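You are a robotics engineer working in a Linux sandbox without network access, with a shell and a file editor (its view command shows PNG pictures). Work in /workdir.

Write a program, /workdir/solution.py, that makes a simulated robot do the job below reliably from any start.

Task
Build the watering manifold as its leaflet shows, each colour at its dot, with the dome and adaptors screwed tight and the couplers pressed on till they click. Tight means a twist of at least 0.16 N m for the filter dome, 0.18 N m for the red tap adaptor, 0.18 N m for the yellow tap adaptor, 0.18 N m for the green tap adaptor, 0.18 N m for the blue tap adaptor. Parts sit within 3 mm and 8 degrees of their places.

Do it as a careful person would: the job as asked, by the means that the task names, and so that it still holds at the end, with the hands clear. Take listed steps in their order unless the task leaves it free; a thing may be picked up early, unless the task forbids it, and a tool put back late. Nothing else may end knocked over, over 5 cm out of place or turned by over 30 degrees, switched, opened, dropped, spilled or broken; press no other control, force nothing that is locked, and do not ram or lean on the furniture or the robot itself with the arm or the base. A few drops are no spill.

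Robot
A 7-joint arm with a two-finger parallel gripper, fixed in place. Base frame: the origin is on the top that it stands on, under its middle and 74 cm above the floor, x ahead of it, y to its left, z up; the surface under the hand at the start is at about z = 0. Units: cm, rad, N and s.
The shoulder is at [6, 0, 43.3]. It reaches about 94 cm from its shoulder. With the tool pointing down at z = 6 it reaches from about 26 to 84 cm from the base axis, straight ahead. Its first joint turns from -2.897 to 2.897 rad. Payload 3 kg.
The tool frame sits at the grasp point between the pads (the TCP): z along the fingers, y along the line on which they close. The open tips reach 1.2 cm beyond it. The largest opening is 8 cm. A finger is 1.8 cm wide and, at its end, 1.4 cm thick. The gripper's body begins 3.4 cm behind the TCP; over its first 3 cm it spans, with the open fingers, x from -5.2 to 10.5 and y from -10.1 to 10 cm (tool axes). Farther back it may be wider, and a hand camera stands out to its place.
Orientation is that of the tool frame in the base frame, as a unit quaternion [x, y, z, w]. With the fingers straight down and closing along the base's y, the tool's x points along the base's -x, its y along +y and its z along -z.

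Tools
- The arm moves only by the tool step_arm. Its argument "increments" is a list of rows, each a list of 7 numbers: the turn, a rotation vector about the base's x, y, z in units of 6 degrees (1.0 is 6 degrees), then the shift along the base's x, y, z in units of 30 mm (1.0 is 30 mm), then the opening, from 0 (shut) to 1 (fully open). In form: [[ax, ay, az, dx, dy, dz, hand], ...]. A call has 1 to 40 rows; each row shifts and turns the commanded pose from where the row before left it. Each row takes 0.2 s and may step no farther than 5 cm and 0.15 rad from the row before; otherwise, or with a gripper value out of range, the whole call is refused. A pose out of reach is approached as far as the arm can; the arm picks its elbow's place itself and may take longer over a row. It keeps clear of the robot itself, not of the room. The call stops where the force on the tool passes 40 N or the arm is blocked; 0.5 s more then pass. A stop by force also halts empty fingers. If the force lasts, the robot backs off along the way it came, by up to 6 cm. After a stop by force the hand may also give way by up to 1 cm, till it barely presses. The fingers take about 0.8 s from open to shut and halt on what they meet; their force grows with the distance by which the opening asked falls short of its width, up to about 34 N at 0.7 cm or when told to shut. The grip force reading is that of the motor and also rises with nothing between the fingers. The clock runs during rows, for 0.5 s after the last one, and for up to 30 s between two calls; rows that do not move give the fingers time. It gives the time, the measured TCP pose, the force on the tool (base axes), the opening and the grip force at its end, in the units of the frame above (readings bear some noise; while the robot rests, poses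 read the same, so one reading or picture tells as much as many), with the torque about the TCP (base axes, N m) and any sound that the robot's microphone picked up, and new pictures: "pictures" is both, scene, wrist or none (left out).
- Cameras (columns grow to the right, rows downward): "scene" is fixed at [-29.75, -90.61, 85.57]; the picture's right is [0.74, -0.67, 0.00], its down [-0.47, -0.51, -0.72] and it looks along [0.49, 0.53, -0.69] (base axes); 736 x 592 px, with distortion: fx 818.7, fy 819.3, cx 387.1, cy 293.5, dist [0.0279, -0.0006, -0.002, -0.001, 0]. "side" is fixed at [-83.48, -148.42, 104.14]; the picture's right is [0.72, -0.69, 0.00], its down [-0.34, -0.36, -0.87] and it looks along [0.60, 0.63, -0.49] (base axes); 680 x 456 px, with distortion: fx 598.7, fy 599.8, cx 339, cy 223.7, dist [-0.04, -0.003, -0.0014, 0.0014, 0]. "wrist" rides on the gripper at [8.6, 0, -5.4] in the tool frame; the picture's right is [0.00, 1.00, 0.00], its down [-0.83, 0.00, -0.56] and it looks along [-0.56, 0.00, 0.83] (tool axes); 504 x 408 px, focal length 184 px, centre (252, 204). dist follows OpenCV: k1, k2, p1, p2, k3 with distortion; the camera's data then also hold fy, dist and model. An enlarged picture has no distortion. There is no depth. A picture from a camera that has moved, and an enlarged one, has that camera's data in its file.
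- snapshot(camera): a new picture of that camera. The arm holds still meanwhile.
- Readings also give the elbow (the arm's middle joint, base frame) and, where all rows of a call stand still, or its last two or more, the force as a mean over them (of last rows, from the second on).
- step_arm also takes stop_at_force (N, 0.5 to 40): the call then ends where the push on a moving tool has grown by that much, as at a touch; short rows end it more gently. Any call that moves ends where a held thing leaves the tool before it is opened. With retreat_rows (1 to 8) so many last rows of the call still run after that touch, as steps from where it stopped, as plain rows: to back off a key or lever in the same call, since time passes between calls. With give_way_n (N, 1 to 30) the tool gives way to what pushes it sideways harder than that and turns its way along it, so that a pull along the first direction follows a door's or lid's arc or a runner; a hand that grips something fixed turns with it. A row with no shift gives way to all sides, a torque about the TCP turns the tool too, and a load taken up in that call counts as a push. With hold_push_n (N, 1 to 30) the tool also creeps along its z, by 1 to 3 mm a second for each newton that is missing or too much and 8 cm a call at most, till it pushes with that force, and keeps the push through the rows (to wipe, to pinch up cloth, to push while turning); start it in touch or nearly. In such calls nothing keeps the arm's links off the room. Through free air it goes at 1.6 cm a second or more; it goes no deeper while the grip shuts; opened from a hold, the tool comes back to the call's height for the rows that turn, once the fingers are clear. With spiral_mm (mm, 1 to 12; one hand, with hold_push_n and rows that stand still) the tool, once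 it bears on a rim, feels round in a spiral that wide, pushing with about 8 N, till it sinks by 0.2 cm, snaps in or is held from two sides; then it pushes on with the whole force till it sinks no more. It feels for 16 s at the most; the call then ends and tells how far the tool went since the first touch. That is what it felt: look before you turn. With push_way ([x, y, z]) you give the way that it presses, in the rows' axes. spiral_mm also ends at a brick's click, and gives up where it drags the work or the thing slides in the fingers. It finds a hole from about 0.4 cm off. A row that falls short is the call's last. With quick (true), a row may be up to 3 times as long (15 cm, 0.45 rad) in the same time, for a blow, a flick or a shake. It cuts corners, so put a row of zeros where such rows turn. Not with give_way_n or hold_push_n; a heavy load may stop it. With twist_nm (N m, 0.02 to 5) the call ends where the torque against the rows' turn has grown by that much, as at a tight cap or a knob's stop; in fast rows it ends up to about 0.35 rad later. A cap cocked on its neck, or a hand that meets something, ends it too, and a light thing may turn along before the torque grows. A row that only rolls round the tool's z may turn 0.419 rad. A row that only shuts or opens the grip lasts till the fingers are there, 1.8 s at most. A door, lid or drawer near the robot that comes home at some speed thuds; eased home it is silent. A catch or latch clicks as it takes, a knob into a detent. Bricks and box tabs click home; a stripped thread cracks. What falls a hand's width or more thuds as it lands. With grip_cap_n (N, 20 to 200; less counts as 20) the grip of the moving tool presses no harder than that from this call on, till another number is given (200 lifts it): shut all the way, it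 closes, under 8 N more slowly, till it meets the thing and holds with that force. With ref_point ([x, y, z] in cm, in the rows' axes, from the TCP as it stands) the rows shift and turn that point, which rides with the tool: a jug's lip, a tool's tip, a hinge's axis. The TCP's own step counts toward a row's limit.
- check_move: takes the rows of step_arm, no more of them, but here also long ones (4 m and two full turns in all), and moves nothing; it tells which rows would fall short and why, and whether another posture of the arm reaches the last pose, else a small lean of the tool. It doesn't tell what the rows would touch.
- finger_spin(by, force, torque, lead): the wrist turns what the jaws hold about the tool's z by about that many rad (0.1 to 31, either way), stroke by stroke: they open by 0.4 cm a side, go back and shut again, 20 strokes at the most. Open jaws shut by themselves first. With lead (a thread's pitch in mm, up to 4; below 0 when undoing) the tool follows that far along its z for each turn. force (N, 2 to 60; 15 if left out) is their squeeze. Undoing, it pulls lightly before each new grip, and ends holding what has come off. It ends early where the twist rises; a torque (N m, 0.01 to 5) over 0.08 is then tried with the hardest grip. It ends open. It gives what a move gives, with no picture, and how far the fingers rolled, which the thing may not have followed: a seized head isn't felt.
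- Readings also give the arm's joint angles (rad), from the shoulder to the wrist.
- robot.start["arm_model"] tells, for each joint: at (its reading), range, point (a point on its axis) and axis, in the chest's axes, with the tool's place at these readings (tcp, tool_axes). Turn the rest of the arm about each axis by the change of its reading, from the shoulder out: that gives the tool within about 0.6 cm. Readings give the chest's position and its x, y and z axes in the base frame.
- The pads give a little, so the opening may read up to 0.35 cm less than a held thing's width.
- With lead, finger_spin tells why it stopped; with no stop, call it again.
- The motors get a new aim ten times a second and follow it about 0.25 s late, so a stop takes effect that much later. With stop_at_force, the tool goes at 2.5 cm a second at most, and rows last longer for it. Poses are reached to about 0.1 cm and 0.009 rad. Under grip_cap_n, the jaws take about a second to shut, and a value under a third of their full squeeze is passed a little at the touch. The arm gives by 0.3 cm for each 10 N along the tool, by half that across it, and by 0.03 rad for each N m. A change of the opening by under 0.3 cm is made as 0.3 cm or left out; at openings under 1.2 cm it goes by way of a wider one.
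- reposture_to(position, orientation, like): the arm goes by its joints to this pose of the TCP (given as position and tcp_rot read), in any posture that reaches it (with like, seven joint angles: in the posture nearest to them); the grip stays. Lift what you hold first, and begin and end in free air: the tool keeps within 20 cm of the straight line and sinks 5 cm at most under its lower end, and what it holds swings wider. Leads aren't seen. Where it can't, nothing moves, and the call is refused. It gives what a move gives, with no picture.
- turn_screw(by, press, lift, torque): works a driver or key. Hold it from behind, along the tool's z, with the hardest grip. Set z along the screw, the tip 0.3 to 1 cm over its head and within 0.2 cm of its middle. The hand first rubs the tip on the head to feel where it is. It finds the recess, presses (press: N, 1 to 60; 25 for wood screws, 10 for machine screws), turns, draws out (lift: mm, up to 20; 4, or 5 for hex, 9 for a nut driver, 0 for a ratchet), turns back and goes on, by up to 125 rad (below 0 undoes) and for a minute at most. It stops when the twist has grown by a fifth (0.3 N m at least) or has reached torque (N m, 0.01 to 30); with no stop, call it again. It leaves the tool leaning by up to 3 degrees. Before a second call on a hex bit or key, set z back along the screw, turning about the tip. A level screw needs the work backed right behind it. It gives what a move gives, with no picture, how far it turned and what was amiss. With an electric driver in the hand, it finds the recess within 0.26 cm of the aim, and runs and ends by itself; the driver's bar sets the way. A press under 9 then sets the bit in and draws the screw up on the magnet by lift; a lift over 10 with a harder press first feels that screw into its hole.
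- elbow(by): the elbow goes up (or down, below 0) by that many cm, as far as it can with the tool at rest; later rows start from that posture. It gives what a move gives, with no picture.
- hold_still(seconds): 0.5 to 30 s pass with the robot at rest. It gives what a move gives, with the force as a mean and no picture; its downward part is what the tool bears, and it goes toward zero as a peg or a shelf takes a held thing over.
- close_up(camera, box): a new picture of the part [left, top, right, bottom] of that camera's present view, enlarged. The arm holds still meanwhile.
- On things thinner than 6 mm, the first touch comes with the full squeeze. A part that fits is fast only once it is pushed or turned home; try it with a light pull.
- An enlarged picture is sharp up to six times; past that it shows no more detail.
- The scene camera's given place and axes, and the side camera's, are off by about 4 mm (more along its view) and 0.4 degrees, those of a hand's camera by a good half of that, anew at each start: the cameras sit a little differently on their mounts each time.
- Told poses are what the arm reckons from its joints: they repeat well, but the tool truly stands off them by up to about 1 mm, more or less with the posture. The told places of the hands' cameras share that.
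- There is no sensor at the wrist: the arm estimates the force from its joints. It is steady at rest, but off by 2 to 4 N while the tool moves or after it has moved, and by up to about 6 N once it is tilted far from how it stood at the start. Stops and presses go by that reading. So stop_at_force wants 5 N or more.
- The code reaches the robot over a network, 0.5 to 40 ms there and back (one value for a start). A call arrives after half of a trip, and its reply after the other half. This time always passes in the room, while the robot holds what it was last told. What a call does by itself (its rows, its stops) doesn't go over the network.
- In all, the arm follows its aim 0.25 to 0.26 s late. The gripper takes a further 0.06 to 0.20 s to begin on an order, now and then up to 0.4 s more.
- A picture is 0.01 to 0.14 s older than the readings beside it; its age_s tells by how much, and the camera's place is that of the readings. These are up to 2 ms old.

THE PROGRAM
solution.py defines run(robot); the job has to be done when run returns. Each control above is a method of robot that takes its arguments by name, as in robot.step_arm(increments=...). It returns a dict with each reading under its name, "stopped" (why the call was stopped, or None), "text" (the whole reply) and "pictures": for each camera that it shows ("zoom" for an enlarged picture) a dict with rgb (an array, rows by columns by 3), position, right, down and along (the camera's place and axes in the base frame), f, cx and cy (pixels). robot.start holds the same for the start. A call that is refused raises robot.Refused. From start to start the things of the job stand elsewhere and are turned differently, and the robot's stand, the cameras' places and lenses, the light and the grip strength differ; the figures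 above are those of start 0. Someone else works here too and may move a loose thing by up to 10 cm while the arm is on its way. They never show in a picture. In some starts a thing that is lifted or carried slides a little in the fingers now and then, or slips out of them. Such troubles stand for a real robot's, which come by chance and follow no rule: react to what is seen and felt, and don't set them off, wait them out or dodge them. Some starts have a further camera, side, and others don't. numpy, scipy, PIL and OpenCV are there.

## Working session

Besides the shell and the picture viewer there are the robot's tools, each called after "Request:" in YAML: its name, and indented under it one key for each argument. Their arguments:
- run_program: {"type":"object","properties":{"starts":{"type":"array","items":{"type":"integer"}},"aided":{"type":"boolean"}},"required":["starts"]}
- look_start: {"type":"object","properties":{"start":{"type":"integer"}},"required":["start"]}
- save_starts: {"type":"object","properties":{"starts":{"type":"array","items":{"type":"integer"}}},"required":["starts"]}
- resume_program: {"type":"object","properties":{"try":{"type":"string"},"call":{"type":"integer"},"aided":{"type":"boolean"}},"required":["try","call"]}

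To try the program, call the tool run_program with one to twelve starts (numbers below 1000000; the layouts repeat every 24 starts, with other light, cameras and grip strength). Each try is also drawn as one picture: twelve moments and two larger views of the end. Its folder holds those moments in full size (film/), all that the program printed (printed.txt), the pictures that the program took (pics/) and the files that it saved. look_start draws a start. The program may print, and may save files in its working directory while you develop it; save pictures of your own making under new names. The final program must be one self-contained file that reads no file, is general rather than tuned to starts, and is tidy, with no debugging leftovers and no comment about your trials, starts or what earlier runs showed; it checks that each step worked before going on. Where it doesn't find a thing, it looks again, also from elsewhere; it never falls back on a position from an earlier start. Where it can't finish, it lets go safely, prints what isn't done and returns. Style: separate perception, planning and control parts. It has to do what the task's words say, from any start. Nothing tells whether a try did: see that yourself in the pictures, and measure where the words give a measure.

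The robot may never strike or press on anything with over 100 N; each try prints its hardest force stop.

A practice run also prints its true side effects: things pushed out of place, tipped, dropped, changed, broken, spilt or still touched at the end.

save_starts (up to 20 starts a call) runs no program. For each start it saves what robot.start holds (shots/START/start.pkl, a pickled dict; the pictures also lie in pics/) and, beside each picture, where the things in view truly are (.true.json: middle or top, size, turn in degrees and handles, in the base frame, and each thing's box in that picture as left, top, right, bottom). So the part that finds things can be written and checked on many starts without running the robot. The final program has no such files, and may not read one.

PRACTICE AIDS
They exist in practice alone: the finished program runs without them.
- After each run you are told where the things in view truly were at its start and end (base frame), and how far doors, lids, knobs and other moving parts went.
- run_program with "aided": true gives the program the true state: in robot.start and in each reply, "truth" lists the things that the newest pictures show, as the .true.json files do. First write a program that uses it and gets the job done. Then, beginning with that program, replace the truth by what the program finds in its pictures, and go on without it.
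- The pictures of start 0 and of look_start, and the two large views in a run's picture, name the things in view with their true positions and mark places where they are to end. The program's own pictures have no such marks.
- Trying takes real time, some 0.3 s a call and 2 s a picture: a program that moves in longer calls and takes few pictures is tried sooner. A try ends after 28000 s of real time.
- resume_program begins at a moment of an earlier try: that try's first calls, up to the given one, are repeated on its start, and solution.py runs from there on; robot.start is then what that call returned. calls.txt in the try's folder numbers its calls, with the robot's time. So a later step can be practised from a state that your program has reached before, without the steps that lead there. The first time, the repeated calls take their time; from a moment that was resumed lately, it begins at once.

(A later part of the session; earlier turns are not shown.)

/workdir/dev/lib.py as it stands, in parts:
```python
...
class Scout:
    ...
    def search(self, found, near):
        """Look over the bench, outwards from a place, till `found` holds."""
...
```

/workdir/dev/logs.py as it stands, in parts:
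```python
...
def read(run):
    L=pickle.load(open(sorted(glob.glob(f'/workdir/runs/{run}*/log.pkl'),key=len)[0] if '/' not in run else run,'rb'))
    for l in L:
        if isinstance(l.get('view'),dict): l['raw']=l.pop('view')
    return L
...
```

View /workdir/dev/m1.png

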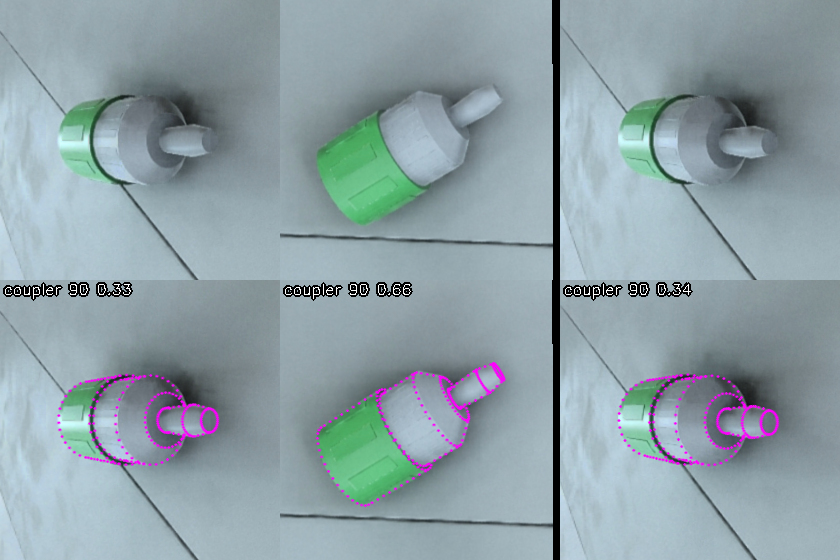

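```bash
cd /workdir/runs; awk '$1>=1185 && $1<=1275' 026_start24/trace.txt | cut -c1-200 | grep -v drift; echo; awk '$1>=745 && $1<=800' 026_start2/trace.txt | cut -c1-200 ; echo;  awk '$1>=365 && $1<=400' 026_start9/trace.txt | cut -c1-200 | grep -v drift; echo;  awk '$1>=495 && $1<=530' 026_start49/trace.txt | cut -c1-200 | grep -v drift
```

```text
1193.9   #88 identify green coupler [ 20.88 -54.55   1.5 ] t90 m0.64 d11 err [ 0.08  0.05 -0.  ] tilt 90 dyaw 90
1193.9  NOT AS PLANNED w 4.99
1193.9  move green coupler [ 20.88 -54.55   1.5 ] t90 m0.64 open 5.0 skew 0 z [ 0.42  0.41 -0.81] cost 2.2 to [ 11.78 -55.27   2.14] 2.3
1198.9   #89 identify green coupler [ 20.88 -54.51   1.5 ] t90 m0.66 d11 err [0.08 0.09 0.  ] tilt 90 dyaw 90
1206.9  picked w 2.88
1216.2   touch left 3.73 at [ 11.81 -55.34   5.07] lateral [ 0.03 -0.07]
1217.1 TROUBLE in set_down : the part met something on its way down | tool [ 11.76 -55.25   8.68] w 2.3
1222.2   touch left 3.74 at [ 11.79 -55.29   5.07] lateral [-0.   -0.01]
1223.1 TROUBLE in set_down : the part met something on its way down | tool [ 11.75 -55.29   8.6 ] w 2.3
1228.5   touch left 3.75 at [ 14.4  -55.17   5.08] lateral [ 0.04 -0.03]
1229.4 TROUBLE in set_down : the part met something on its way down | tool [ 14.38 -55.1    8.57] w 2.3
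1233.8   STOP the held thing left the tool; the commanded pose is now the measured one [  6.06 -55.51   8.59] [-1.59  1.2  -0.07  1.1   0.21  1.78  0.12]
1233.8 TROUBLE in travel : the part slipped out of the fingers | tool [  6.06 -55.51   8.59] w 0.0
1236.2  look round [  6.06 -55.51   8.59]
1239.4   #90 overview 7 spots
1239.4 SEAT green hose coupler
1239.4  look round [  6.06 -55.51   8.59]
1243.2   #91 overview 1 spots
1243.2  look round [  6.06 -55.51   8.59]
1248.4   #92 overview 2 spots
1248.4  look round [  6.06 -55.51   8.59]
1253.5   #93 overview 2 spots
1253.5  look round [  0.13 -61.82   0.  ]
1261.3   #94 overview 0 spots
1261.3  look round [  0.29 -47.82   0.  ]
1266.5   #95 overview 2 spots
1266.5   #96 identify green coupler [  3.71 -19.06   1.5 ] t90 m-0.26 d40 err [-2.99 -5.46  0.  ] tilt 90 dyaw 148
1266.5  look round [ 14.13 -61.98   0.  ]
1273.0   #97 overview 3 spots
1273.0  look round [ 14.29 -47.98   0.  ]

 746.9   manifold [ 40.35 -35.96   0.01] -92.40 n 4 misfit 0.015
 746.9   #59 in hand thought [-0.01  0.   -0.16] seen [0. 0. 0.] pitch 0.0 m0.52 w3.15 true [0.11 0.04 0.01] tilt 0
 752.2   touch left 1.30 at [ 40.3  -36.52   9.55] lateral [-0.03 -0.08]
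 752.2   drift -0.03 room 6.0 planned 6.0 [-0.75  0.57 -0.05  2.33  0.09  0.25  0.17] [ 0.03  0.   -0.02 -0.    0.04  0.   -0.03] hover off 0.02
 769.3   SPIRAL 4.0 [ 40.23 -36.51   9.27] None 0.141]; elbow: [23.31, -16.8, 65.3]; joints allow a turn about the tool's z of: [2.618, -4.712]; the tool went since the first touch: [-0.1, 0.0, -0.03]
 777.6 TROUBLE in screw : the fingers do not find the part on its seat | tool [ 40.15 -36.35   8.8 ] w 3.15
 779.8  look round [ 40.15 -36.35   8.8 ]
 782.1   #60 overview 3 spots
 782.1 SEAT yellow tap adaptor
 784.8   manifold [ 40.37 -35.95   0.02] -92.36 n 4 misfit 0.018
 785.8   #61 on seat [-0.08  0.02  0.53] m0.81 true [-0.15  0.05  0.48] tilt 0
 790.4   drift -0.03 room 6.0 planned 6.0 [-0.74  0.58 -0.05  2.33  0.13  0.24  0.13] [ 0.03  0.   -0.02  0.    0.05  0.   -0.03] hover off 0.04

 367.2   screwed True free [0.07 0.13 0.14 0.18 0.05 0.22 0.06 0.11 0.11 0.32 0.22 0.42] then [0.81 0.66 0.38 0.8  0.64 0.5  0.61 0.68 0.69] force [-1.4  0.7  3.7]
 370.2   #49 on seat [-0.03  0.13 -0.04] m0.67 true [-0.12  0.09 -0.01] tilt 0
 370.2 DONE filter dome
 370.2 SEAT outlet 1 flow insert
 370.2  move  insert [ 27.27 -53.7    1.25] t0 m0.68 open 4.2 skew 0 z [ 0.  0. -1.] cost 0.2
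 375.2   #50 identify  insert [ 27.23 -53.71   1.25] t0 m0.61 d16 err [ 0.13 -0.01 -0.05] tilt 0 dyaw -0
 384.0 TROUBLE in pick : the fingers did not get the right hold of the part | tool [ 27.23 -53.7    9.45] w 4.16
 386.1  look round [ 27.27 -53.7    1.25]
 388.0   #51 identify red coupler [ 16.36 -53.79   3.  ] t0 m0.55 d28 err [ 0.16 -0.09  0.  ] tilt 0 dyaw 0
 388.0   #52 identify blue coupler [ 21.85 -49.47   3.  ] t0 m0.53 d27 err [ 0.15 -0.07  0.  ] tilt 0 dyaw -0
 388.0   #53 identify  insert [ 22.61 -59.15   1.25] t0 m0.59 d31 err [ 0.11 -0.05 -0.05] tilt 0 dyaw 0
 388.0   #54 identify  insert [ 29.45 -55.78   1.07] t71 m-0.12 d30 err [-2.05 -4.68 -0.23] tilt 0 dyaw -0
 388.0   #55 overview 10 spots
 388.0   #56 identify yellow coupler [ 30.58 -58.24   4.8 ] t0 m-0.39 d33 err [  8.38 -21.94   3.3 ] tilt 90 dyaw -96
 388.0   #57 identify yellow coupler [ 30.87 -59.59   4.8 ] t0 m-0.36 d35 err [  8.67 -23.29   3.3 ] tilt 90 dyaw -96
 388.0   #58 identify yellow coupler [ 31.93 -57.31   4.8 ] t0 m-0.36 d34 err [  9.73 -21.01   3.3 ] tilt 90 dyaw -96
 388.0   #59 identify yellow coupler [ 37.74 -64.58   4.8 ] t0 m-0.40 d37 err [ 15.54 -28.28   3.3 ] tilt 90 dyaw -96
 388.0   #60 identify  insert [ 31.62 -51.14   1.25] t0 m0.69 d30 err [ 0.12 -0.04 -0.05] tilt 0 dyaw -0
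 388.0 SEAT outlet 1 flow insert
 388.0  move  insert [ 31.62 -51.14   1.25] t0 m0.69 open 4.2 skew 0 z [ 0.  0. -1.] cost 0.3

 502.6   #52 identify red adaptor [-0.83 27.57  1.6 ] t90 m0.81 d16 err [ 0.07 -0.03 -0.  ] tilt 90 dyaw -5
 511.6 TROUBLE in pick : the fingers did not get the right hold of the part | tool [ 0.06 29.23  8.57] w 5.17
 513.6  look round [-0.82 27.51  1.6 ]
 518.4   #53 identify green adaptor [ 8.03 26.18  1.6 ] t90 m0.70 d32 err [ 0.03 -0.02  0.  ] tilt 90 dyaw -5
 518.4   #54 identify red adaptor [ 1.64 30.38  1.6 ] t90 m0.08 d30 err [ 0.14 -1.72  0.1 ] tilt 110 dyaw 1
 518.4   #55 overview 4 spots
 518.4   #56 identify red adaptor [ 1.78 32.29  1.6 ] t90 m0.68 d29 err [0.28 0.19 0.1 ] tilt 110 dyaw -33
 518.4 SEAT red tap adaptor
 518.4  move red adaptor [ 1.78 32.29  1.6 ] t90 m0.68 open 5.2 skew 0 z [-0.25 -0.38 -0.89] cost 0.9 to [ 4.52 40.76  2.09] 3.4
 529.0   #57 identify red adaptor [ 1.53 31.95  1.6 ] t90 m0.56 d14 err [ 0.03 -0.15  0.1 ] tilt 110 dyaw -31
```

```bash
cd /workdir/runs; cat 026*/trace.txt | grep drift | python -c "
import sys,re,numpy as np
R=np.array([[float(x) for x in re.search(r'drift (\S+) room (\S+) planned (\S+).*hover off (\S+)',l).groups()] for l in sys.stdin])
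print(len(R)); o=np.argsort(R[:,1]); print(R[o[:15]]); print(np.percentile(np.abs(R[:,0]),[50,90,99,100]), np.percentile(R[:,1]-R[:,2],[0,1,10,50]), np.percentile(R[:,3],[50,90,99,100]))
"
cat 02*/trace.txt | grep identify | grep -v "m-" | python -c "
import sys,re,collections
C=collections.Counter()
for l in sys.stdin:
    m=re.search(r'identify \w* (\w+) .* t(\d+) m(\S+) .*err \[(.*?)\] tilt (\d+)',l)
    if m and max(abs(float(x)) for x in m.group(4).split())<1.0: C[m.group(1),int(m.group(5)),int(m.group(2))]+=1
for k in sorted(C): print(k,C[k])
"; grep -h SPIRAL 02[56]*/trace.txt | cut -c1-60,200-400
```

```text
534
[[ 0.    1.5   1.5   0.03]
 [ 0.1   1.7   1.7   0.01]
 [-0.03  1.9   1.9   0.03]
 [-0.04  2.3   2.4   0.01]
 [-0.06  2.8   2.9   0.02]
 [-0.02  3.    3.2   0.03]
 [-0.02  3.3   3.3   0.03]
 [ 0.09  3.5   4.4   0.06]
 [-0.    3.6   3.6   0.01]
 [ 0.01  3.6   3.6   0.01]
 [ 0.03  3.6   3.6   0.03]
 [-0.    3.6   3.6   0.03]
 [ 0.02  3.7   3.7   0.03]
 [ 0.04  3.8   3.8   0.01]
 [-0.01  3.9   3.9   0.03]]
[0.02   0.09   0.6535 1.4   ] [-0.9   -0.167  0.     0.   ] [0.02   0.05   0.0967 0.15  ]
('adaptor', 0, 0) 130
('adaptor', 90, 90) 411
('adaptor', 110, 90) 9
('coupler', 0, 0) 158
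('coupler', 90, 90) 444
('coupler', 93, 90) 2
('coupler', 96, 90) 13
('dome', 0, 0) 72
('dome', 90, 90) 170
('insert', 0, 0) 320
('insert', 0, 71) 3
('insert', 0, 180) 26
('insert', 70, 71) 4
('insert', 116, 116) 8
('insert', 131, 116) 1
('screen', 0, 0) 75
 547.8   SPIRAL 4.0 [59.72  2.44  9.29] stopped in row 3: itest position: [-0.01, 0.02, 43.31]; chest axes: [[1.0, -0.0001, 0.0], [0.0001, 1.0, 0.0], [0.0, 0.0, 1.0]]; stops so far: 1, the hardest at 63 N; stopped in row 3: it sank and bears again, or is held f
1161.5   SPIRAL 4.0 [54.85 -1.89 13.09] stopped in row 3: it.0]; chest position: [-0.01, 0.02, 43.31]; chest axes: [[1.0, 0.0, 0.0], [0.0, 1.0, 0.0], [0.0, 0.0, 1.0]]; stops so far: 1, the hardest at 63 N; stopped in row 3: it sank and bears again, or is held f
 484.8   SPIRAL 4.0 [ 39.99 -10.44   9.24] None .321, 0.426,nt since the first touch: [-0.06, 0.1, -0.71]; chest position: [0.01, -0.01, 43.3]; chest axes: [[1.0, 0.0, 0.0002], [0.0, 1.0, 0.0], [-0.0002, 0.0, 1.0]]
 550.9   SPIRAL 4.0 [40.1   9.07  9.22] stopped in row 3: it.01]; chest position: [0.02, -0.01, 43.3]; chest axes: [[1.0, 0.0, 0.0], [0.0, 1.0, 0.0], [0.0, 0.0, 1.0]]; stops so far: 1, the hardest at 43 N; stopped in row 3: it sank and bears again, or is held f
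1209.1   SPIRAL 4.0 [40.02  8.98 12.98] stopped in row 3: it.69]; chest position: [0.02, -0.01, 43.3]; chest axes: [[1.0, 0.0, 0.0], [0.0, 1.0, 0.0], [0.0, 0.0, 1.0]]; stops so far: 2, the hardest at 56 N; stopped in row 3: it sank and bears again, or is held f
 766.2   SPIRAL 4.0 [41.76 40.33  9.17] stopped in row 3: it.01]; chest position: [0.02, -0.0, 43.31]; chest axes: [[1.0, 0.0, 0.0], [0.0, 1.0, 0.0], [0.0, 0.0, 1.0]]; stops so far: 1, the hardest at 50 N; stopped in row 3: it sank and bears again, or is held f
1274.9   SPIRAL 4.0 [22.18 40.49  9.26] stopped in row 3: it.33]; chest position: [0.02, -0.0, 43.31]; chest axes: [[1.0, 0.0, 0.0], [0.0, 1.0, 0.0], [0.0, 0.0, 1.0]]; stops so far: 1, the hardest at 50 N; stopped in row 3: it sank and bears again, or is held f
 408.8   SPIRAL 4.0 [46.   -9.02  9.43] stopped in row 3: it0.46]; chest position: [-0.0, 0.01, 43.3]; chest axes: [[1.0, 0.0, 0.0], [0.0, 1.0, 0.0], [0.0, 0.0, 1.0]]; stops so far: 1, the hardest at 50 N; stopped in row 3: it sank and bears again, or is held f
 455.6   SPIRAL 4.0 [ 38.33 -18.5    9.35] stopped in row 3:3, -0.49]; chest position: [0.01, 0.0, 43.3]; chest axes: [[1.0, 0.0, 0.0], [0.0, 1.0, 0.0], [0.0, 0.0, 1.0]]; stops so far: 2, the hardest at 48 N; stopped in row 3: it sank and bears again, or is hel
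 779.7   SPIRAL 4.0 [ 38.13 -18.31   9.22] None .049, -0.71607, -0.02]; chest position: [0.01, 0.0, 43.3]; chest axes: [[1.0, 0.0, 0.0001], [0.0, 1.0, 0.0], [-0.0001, 0.0, 1.0]]; stops so far: 3, the hardest at 48 N
 928.1   SPIRAL 4.0 [ 33.67 -23.13   9.22] stopped in row 3:1, -0.35]; chest position: [0.01, 0.0, 43.3]; chest axes: [[1.0, 0.0, 0.0], [0.0, 1.0, 0.0], [0.0, 0.0, 1.0]]; stops so far: 3, the hardest at 48 N; stopped in row 3: it sank and bears again, or is hel
1082.7   SPIRAL 4.0 [ 29.13 -27.77   9.41] stopped in row 3:0.0, 0.0]; chest position: [0.01, 0.0, 43.3]; chest axes: [[1.0, 0.0, 0.0], [0.0, 1.0, 0.0], [0.0, 0.0, 1.0]]; stops so far: 3, the hardest at 48 N; stopped in row 3: it sank and bears again, or is hel
1088.3   SPIRAL 6.0 [ 29.14 -27.78   9.41] stopped in row 3:0.0, 0.0]; chest position: [0.01, 0.0, 43.3]; chest axes: [[1.0, 0.0, 0.0], [0.0, 1.0, 0.0], [0.0, 0.0, 1.0]]; stops so far: 3, the hardest at 48 N; stopped in row 3: it sank and bears again, or is hel
1726.2   SPIRAL 4.0 [ 42.51 -13.64  13.  ] stopped in row 3:12, 0.01]; chest position: [0.01, 0.0, 43.3]; chest axes: [[1.0, 0.0, 0.0], [0.0, 1.0, 0.0], [0.0, 0.0, 1.0]]; stops so far: 4, the hardest at 48 N; stopped in row 3: it sank and bears again, or is hel
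 357.1   SPIRAL 4.0 [ 39.47 -28.75   9.65] stopped in row 3: since the first touch: [-0.15, -0.04, -0.71]; chest position: [-0.02, -0.0, 43.3]; chest axes: [[1.0, 0.0, 0.0], [0.0, 1.0, 0.0], [0.0, 0.0, 1.0]]; stopped in row 3: it sank and bears again, or is hel
 491.4   SPIRAL 4.0 [ 39.36 -48.2    9.56] stopped in row 3: -0.35]; chest position: [-0.02, -0.0, 43.3]; chest axes: [[1.0, 0.0, 0.0], [0.0, 1.0, 0.0], [0.0, 0.0, 1.0]]; stops so far: 4, the hardest at 47 N; stopped in row 3: it sank and bears again, or is hel
 574.7   SPIRAL 4.0 [ 39.39 -28.83   9.21] stopped in row 3: -0.36]; chest position: [-0.02, -0.0, 43.3]; chest axes: [[1.0, 0.0, 0.0], [0.0, 1.0, 0.0], [0.0, 0.0, 1.0]]; stops so far: 5, the hardest at 50 N; stopped in row 3: it sank and bears again, or is hel
 722.3   SPIRAL 4.0 [ 39.41 -35.27   9.22] stopped in row 3:; chest position: [-0.02, -0.0, 43.3]; chest axes: [[1.0, -0.0001, 0.0], [0.0001, 1.0, 0.0], [0.0, 0.0, 1.0]]; stops so far: 5, the hardest at 50 N; stopped in row 3: it sank and bears again, or is hel
1033.9   SPIRAL 4.0 [ 39.55 -48.14   9.24] stopped in row 3: -0.33]; chest position: [-0.02, -0.0, 43.3]; chest axes: [[1.0, 0.0, 0.0], [0.0, 1.0, 0.0], [0.0, 0.0, 1.0]]; stops so far: 5, the hardest at 50 N; stopped in row 3: it sank and bears again, or is hel
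 509.5   SPIRAL 4.0 [ 41.99 -38.12   9.17] stopped in row 3:ent since the first touch: [0.04, 0.2, -0.38]; chest position: [0.0, -0.01, 43.31]; chest axes: [[1.0, 0.0, 0.0], [0.0, 1.0, 0.0], [0.0, 0.0, 1.0]]; stopped in row 3: it sank and bears again, or is hel
 935.9   SPIRAL 4.0 [ 22.36 -38.64   9.24] stopped in row 3:nt since the first touch: [0.04, 0.14, -0.34]; chest position: [0.0, -0.01, 43.31]; chest axes: [[1.0, 0.0, 0.0], [0.0, 1.0, 0.0], [0.0, 0.0, 1.0]]; stopped in row 3: it sank and bears again, or is hel
 668.0   SPIRAL 4.0 [41.62 40.32  9.22] stopped in row 3: itince the first touch: [-0.14, -0.07, -0.33]; chest position: [0.02, 0.01, 43.3]; chest axes: [[1.0, 0.0, 0.0], [0.0, 1.0, 0.0], [0.0, 0.0, 1.0]]; stopped in row 3: it sank and bears again, or is held f
 848.8   SPIRAL 4.0 [35.27 40.52  9.33] stopped in row 3: itince the first touch: [-0.03, -0.03, -0.21]; chest position: [0.02, 0.01, 43.3]; chest axes: [[1.0, 0.0, 0.0], [0.0, 1.0, 0.0], [0.0, 0.0, 1.0]]; stopped in row 3: it sank and bears again, or is held f
 360.2   SPIRAL 4.0 [ 40.17 -36.26   9.49] stopped in row 3:e the first touch: [-0.1, 0.25, -0.69]; chest position: [0.01, 0.01, 43.28]; chest axes: [[1.0, 0.0001, 0.0], [-0.0001, 1.0, 0.0], [0.0, 0.0, 1.0]]; stopped in row 3: it sank and bears again, or is hel
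 769.3   SPIRAL 4.0 [ 40.23 -36.51   9.27] None 0.141]; elbo]; chest position: [-0.0, 0.01, 43.28]; chest axes: [[1.0, 0.0, 0.0001], [0.0, 1.0, -0.0001], [-0.0001, 0.0001, 1.0]]; stops so far: 1, the hardest at 45 N
1108.6   SPIRAL 4.0 [ 39.69 -49.4    9.2 ] stopped in row 3: -0.36]; chest position: [0.01, 0.01, 43.28]; chest axes: [[1.0, 0.0, 0.0], [0.0, 1.0, 0.0], [0.0, 0.0, 1.0]]; stops so far: 1, the hardest at 45 N; stopped in row 3: it sank and bears again, or is hel
 599.5   SPIRAL 4.0 [29.9  40.38  9.23] stopped in row 3: it35]; chest position: [-0.0, -0.01, 43.31]; chest axes: [[1.0, 0.0, 0.0], [0.0, 1.0, 0.0], [0.0, 0.0, 1.0]]; stops so far: 1, the hardest at 44 N; stopped in row 3: it sank and bears again, or is held f
 756.9   SPIRAL 4.0 [36.34 40.42  9.23] stopped in row 3: it35]; chest position: [-0.0, -0.01, 43.31]; chest axes: [[1.0, 0.0, 0.0], [0.0, 1.0, 0.0], [0.0, 0.0, 1.0]]; stops so far: 1, the hardest at 44 N; stopped in row 3: it sank and bears again, or is held f
 927.9   SPIRAL 4.0 [42.86 40.43  9.23] stopped in row 3: it37]; chest position: [-0.0, -0.01, 43.31]; chest axes: [[1.0, 0.0, 0.0], [0.0, 1.0, 0.0], [0.0, 0.0, 1.0]]; stops so far: 1, the hardest at 44 N; stopped in row 3: it sank and bears again, or is held f
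 566.8   SPIRAL 4.0 [ 39.47 -28.75   9.26] stopped in row 3:, -0.38]; chest position: [0.02, 0.01, 43.3]; chest axes: [[1.0, 0.0, 0.0], [0.0, 1.0, 0.0], [0.0, 0.0, 1.0]]; stops so far: 1, the hardest at 43 N; stopped in row 3: it sank and bears again, or is hel
 877.3   SPIRAL 4.0 [ 39.56 -41.73   9.22] stopped in row 3:6, 0.02]; chest position: [0.02, 0.01, 43.3]; chest axes: [[1.0, 0.0, 0.0], [0.0, 1.0, 0.0], [0.0, 0.0, 1.0]]; stops so far: 1, the hardest at 43 N; stopped in row 3: it sank and bears again, or is hel
 446.9   SPIRAL 4.0 [ 38.47 -23.6    9.22] stopped in row 3:t since the first touch: [-0.11, -0.08, -0.54]; chest position: [-0.01, 0.0, 43.3]; chest axes: [[1.0, 0.0, 0.0], [0.0, 1.0, 0.0], [0.0, 0.0, 1.0]]; stopped in row 3: it sank and bears again, or is hel
 565.4   SPIRAL 4.0 [ 38.87 -36.33   9.43] stopped in row 3:nt since the first touch: [-0.27, 0.06, -0.52]; chest position: [-0.01, 0.0, 43.3]; chest axes: [[1.0, 0.0, 0.0], [0.0, 1.0, 0.0], [0.0, 0.0, 1.0]]; stopped in row 3: it sank and bears again, or is hel
 615.7   SPIRAL 4.0 [ 39.22 -42.78   9.25] stopped in row 3:nt since the first touch: [-0.21, 0.09, -0.56]; chest position: [-0.01, 0.0, 43.3]; chest axes: [[1.0, 0.0, 0.0], [0.0, 1.0, 0.0], [0.0, 0.0, 1.0]]; stopped in row 3: it sank and bears again, or is hel
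 693.5   SPIRAL 4.0 [ 38.47 -23.52   9.32] stopped in row 3:e the first touch: [-0.06, -0.05, 0.02]; chest position: [-0.01, 0.0, 43.3]; chest axes: [[1.0, -0.0001, 0.0], [0.0001, 1.0, 0.0], [0.0, 0.0, 1.0]]; stopped in row 3: it sank and bears again, or is hel
 867.3   SPIRAL 4.0 [ 38.69 -29.95   9.23] stopped in row 3:nt since the first touch: [-0.23, 0.09, -0.37]; chest position: [-0.01, 0.0, 43.3]; chest axes: [[1.0, 0.0, 0.0], [0.0, 1.0, 0.0], [0.0, 0.0, 1.0]]; stopped in row 3: it sank and bears again, or is hel
1073.8   SPIRAL 4.0 [ 38.91 -36.41   9.18] stopped in row 3:nt since the first touch: [-0.14, 0.08, -0.28]; chest position: [-0.01, 0.0, 43.3]; chest axes: [[1.0, 0.0, 0.0], [0.0, 1.0, 0.0], [0.0, 0.0, 1.0]]; stopped in row 3: it sank and bears again, or is hel
```

```bash
cd /workdir/runs; python - <<'E'
import glob,re,numpy as np
for f in sorted(glob.glob('0[12]*/trace.txt')):
    L=open(f).read().split('\n')
    for i,l in enumerate(L):
        if 'slipped out' in l and 'TROUBLE' in l:
          try:
            tool=np.array(re.search(r'tool \[(.*?)\]',l).group(1).split(),float)
            prev=[x for x in L[:i] if ' move ' in x][-1]
            pk=([x for x in L[:i] if 'identify' in x])[-1]
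            name=re.search(r'move (.*?) \[',prev).group(1).strip()
            nxt=[x for x in L[i:] if ' move ' in x and name in x][:1]
            d=None
            if nxt:
                p=np.array(re.search(r'\[(.*?)\]',nxt[0]).group(1).split(),float); d=np.linalg.norm((p-tool)[:2])
            print(f.split('/')[0],l.split()[0],l.split()[3],name,'dt %.1f'%(float(l.split()[0])-float(pk.split()[0])),tool,'went',d and round(d,1), 'standup' if ' to ' in prev else 'seat', nxt and re.search(r' t\d+',nxt[0]).group(0))
          except Exception as e: print(f,l[:100],e)
E
ls -d 02* | wc -l
```

```text
020_start0 2016.2 pick blue coupler dt 7.4 [ 21.64 -43.38  10.27] went 6.6 seat  t90
021_start4 153.1 travel dome dt 10.9 [56.21 22.21 11.54] went 5.4 seat  t90
023_start8 1505.7 pick green coupler dt 8.0 [69.94 25.5   6.97] went 4.9 standup  t90
023_start8 1608.5 travel blue coupler dt 10.8 [51.79 25.28 13.2 ] went 3.0 seat  t0
025_start10 1223.5 pick green coupler dt 7.9 [ 24.24 -32.91   8.23] went 7.2 seat  t90
025_start11 1130.9 travel red coupler dt 15.9 [ 39.88 -25.9    8.68] went 9.4 standup  t90
025_start11 1434.6 pick blue coupler dt 8.4 [24.29 -9.26  8.59] went 1.1 standup  t90
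025_start37 115.1 pick screen dt 9.5 [ 3.14 28.96  9.39] went 0.3 seat  t0
025_start37 213.6 travel dome dt 14.3 [ 5.94 38.19 10.56] went 8.5 standup  t90
025_start37 1588.2 travel blue coupler dt 19.0 [41.44 19.15  8.78] went 6.8 standup  t90
025_start4 160.0 pick dome dt 8.6 [63.63 18.12  7.12] went 2.3 standup  t90
025_start4 1114.6 travel red coupler dt 11.3 [39.29 12.76 10.99] went 23.4 standup  t90
025_start6 159.9 set_down dome dt 18.5 [59.57  3.72  9.49] went 4.3 standup  t90
026_start24 159.6 pick screen dt 9.0 [ 25.69 -15.5    9.13] went 0.1 seat  t0
026_start24 557.4 pick red adaptor dt 7.8 [44.26 -5.3   7.79] went 0.4 seat  t0
026_start24 1233.8 travel green coupler dt 34.9 [  6.06 -55.51   8.59] went 42.0 standup  t90
026_start30 1002.1 travel green adaptor dt 15.6 [40.2  18.97 11.06] went None standup []
026_start31 979.6 pick blue adaptor dt 8.1 [ 24.66 -29.82   7.79] went 9.0 standup  t90
026_start31 1203.8 travel yellow coupler dt 9.9 [ 16.28 -33.85  11.98] went 2.4 standup  t90
026_start49 1355.0 pick blue coupler dt 8.7 [45.47 28.23  8.66] went 5.2 standup  t0
026_start9 969.5 pick green adaptor dt 10.6 [19.18 -1.52  8.44] went 9.3 standup  t90
35
```

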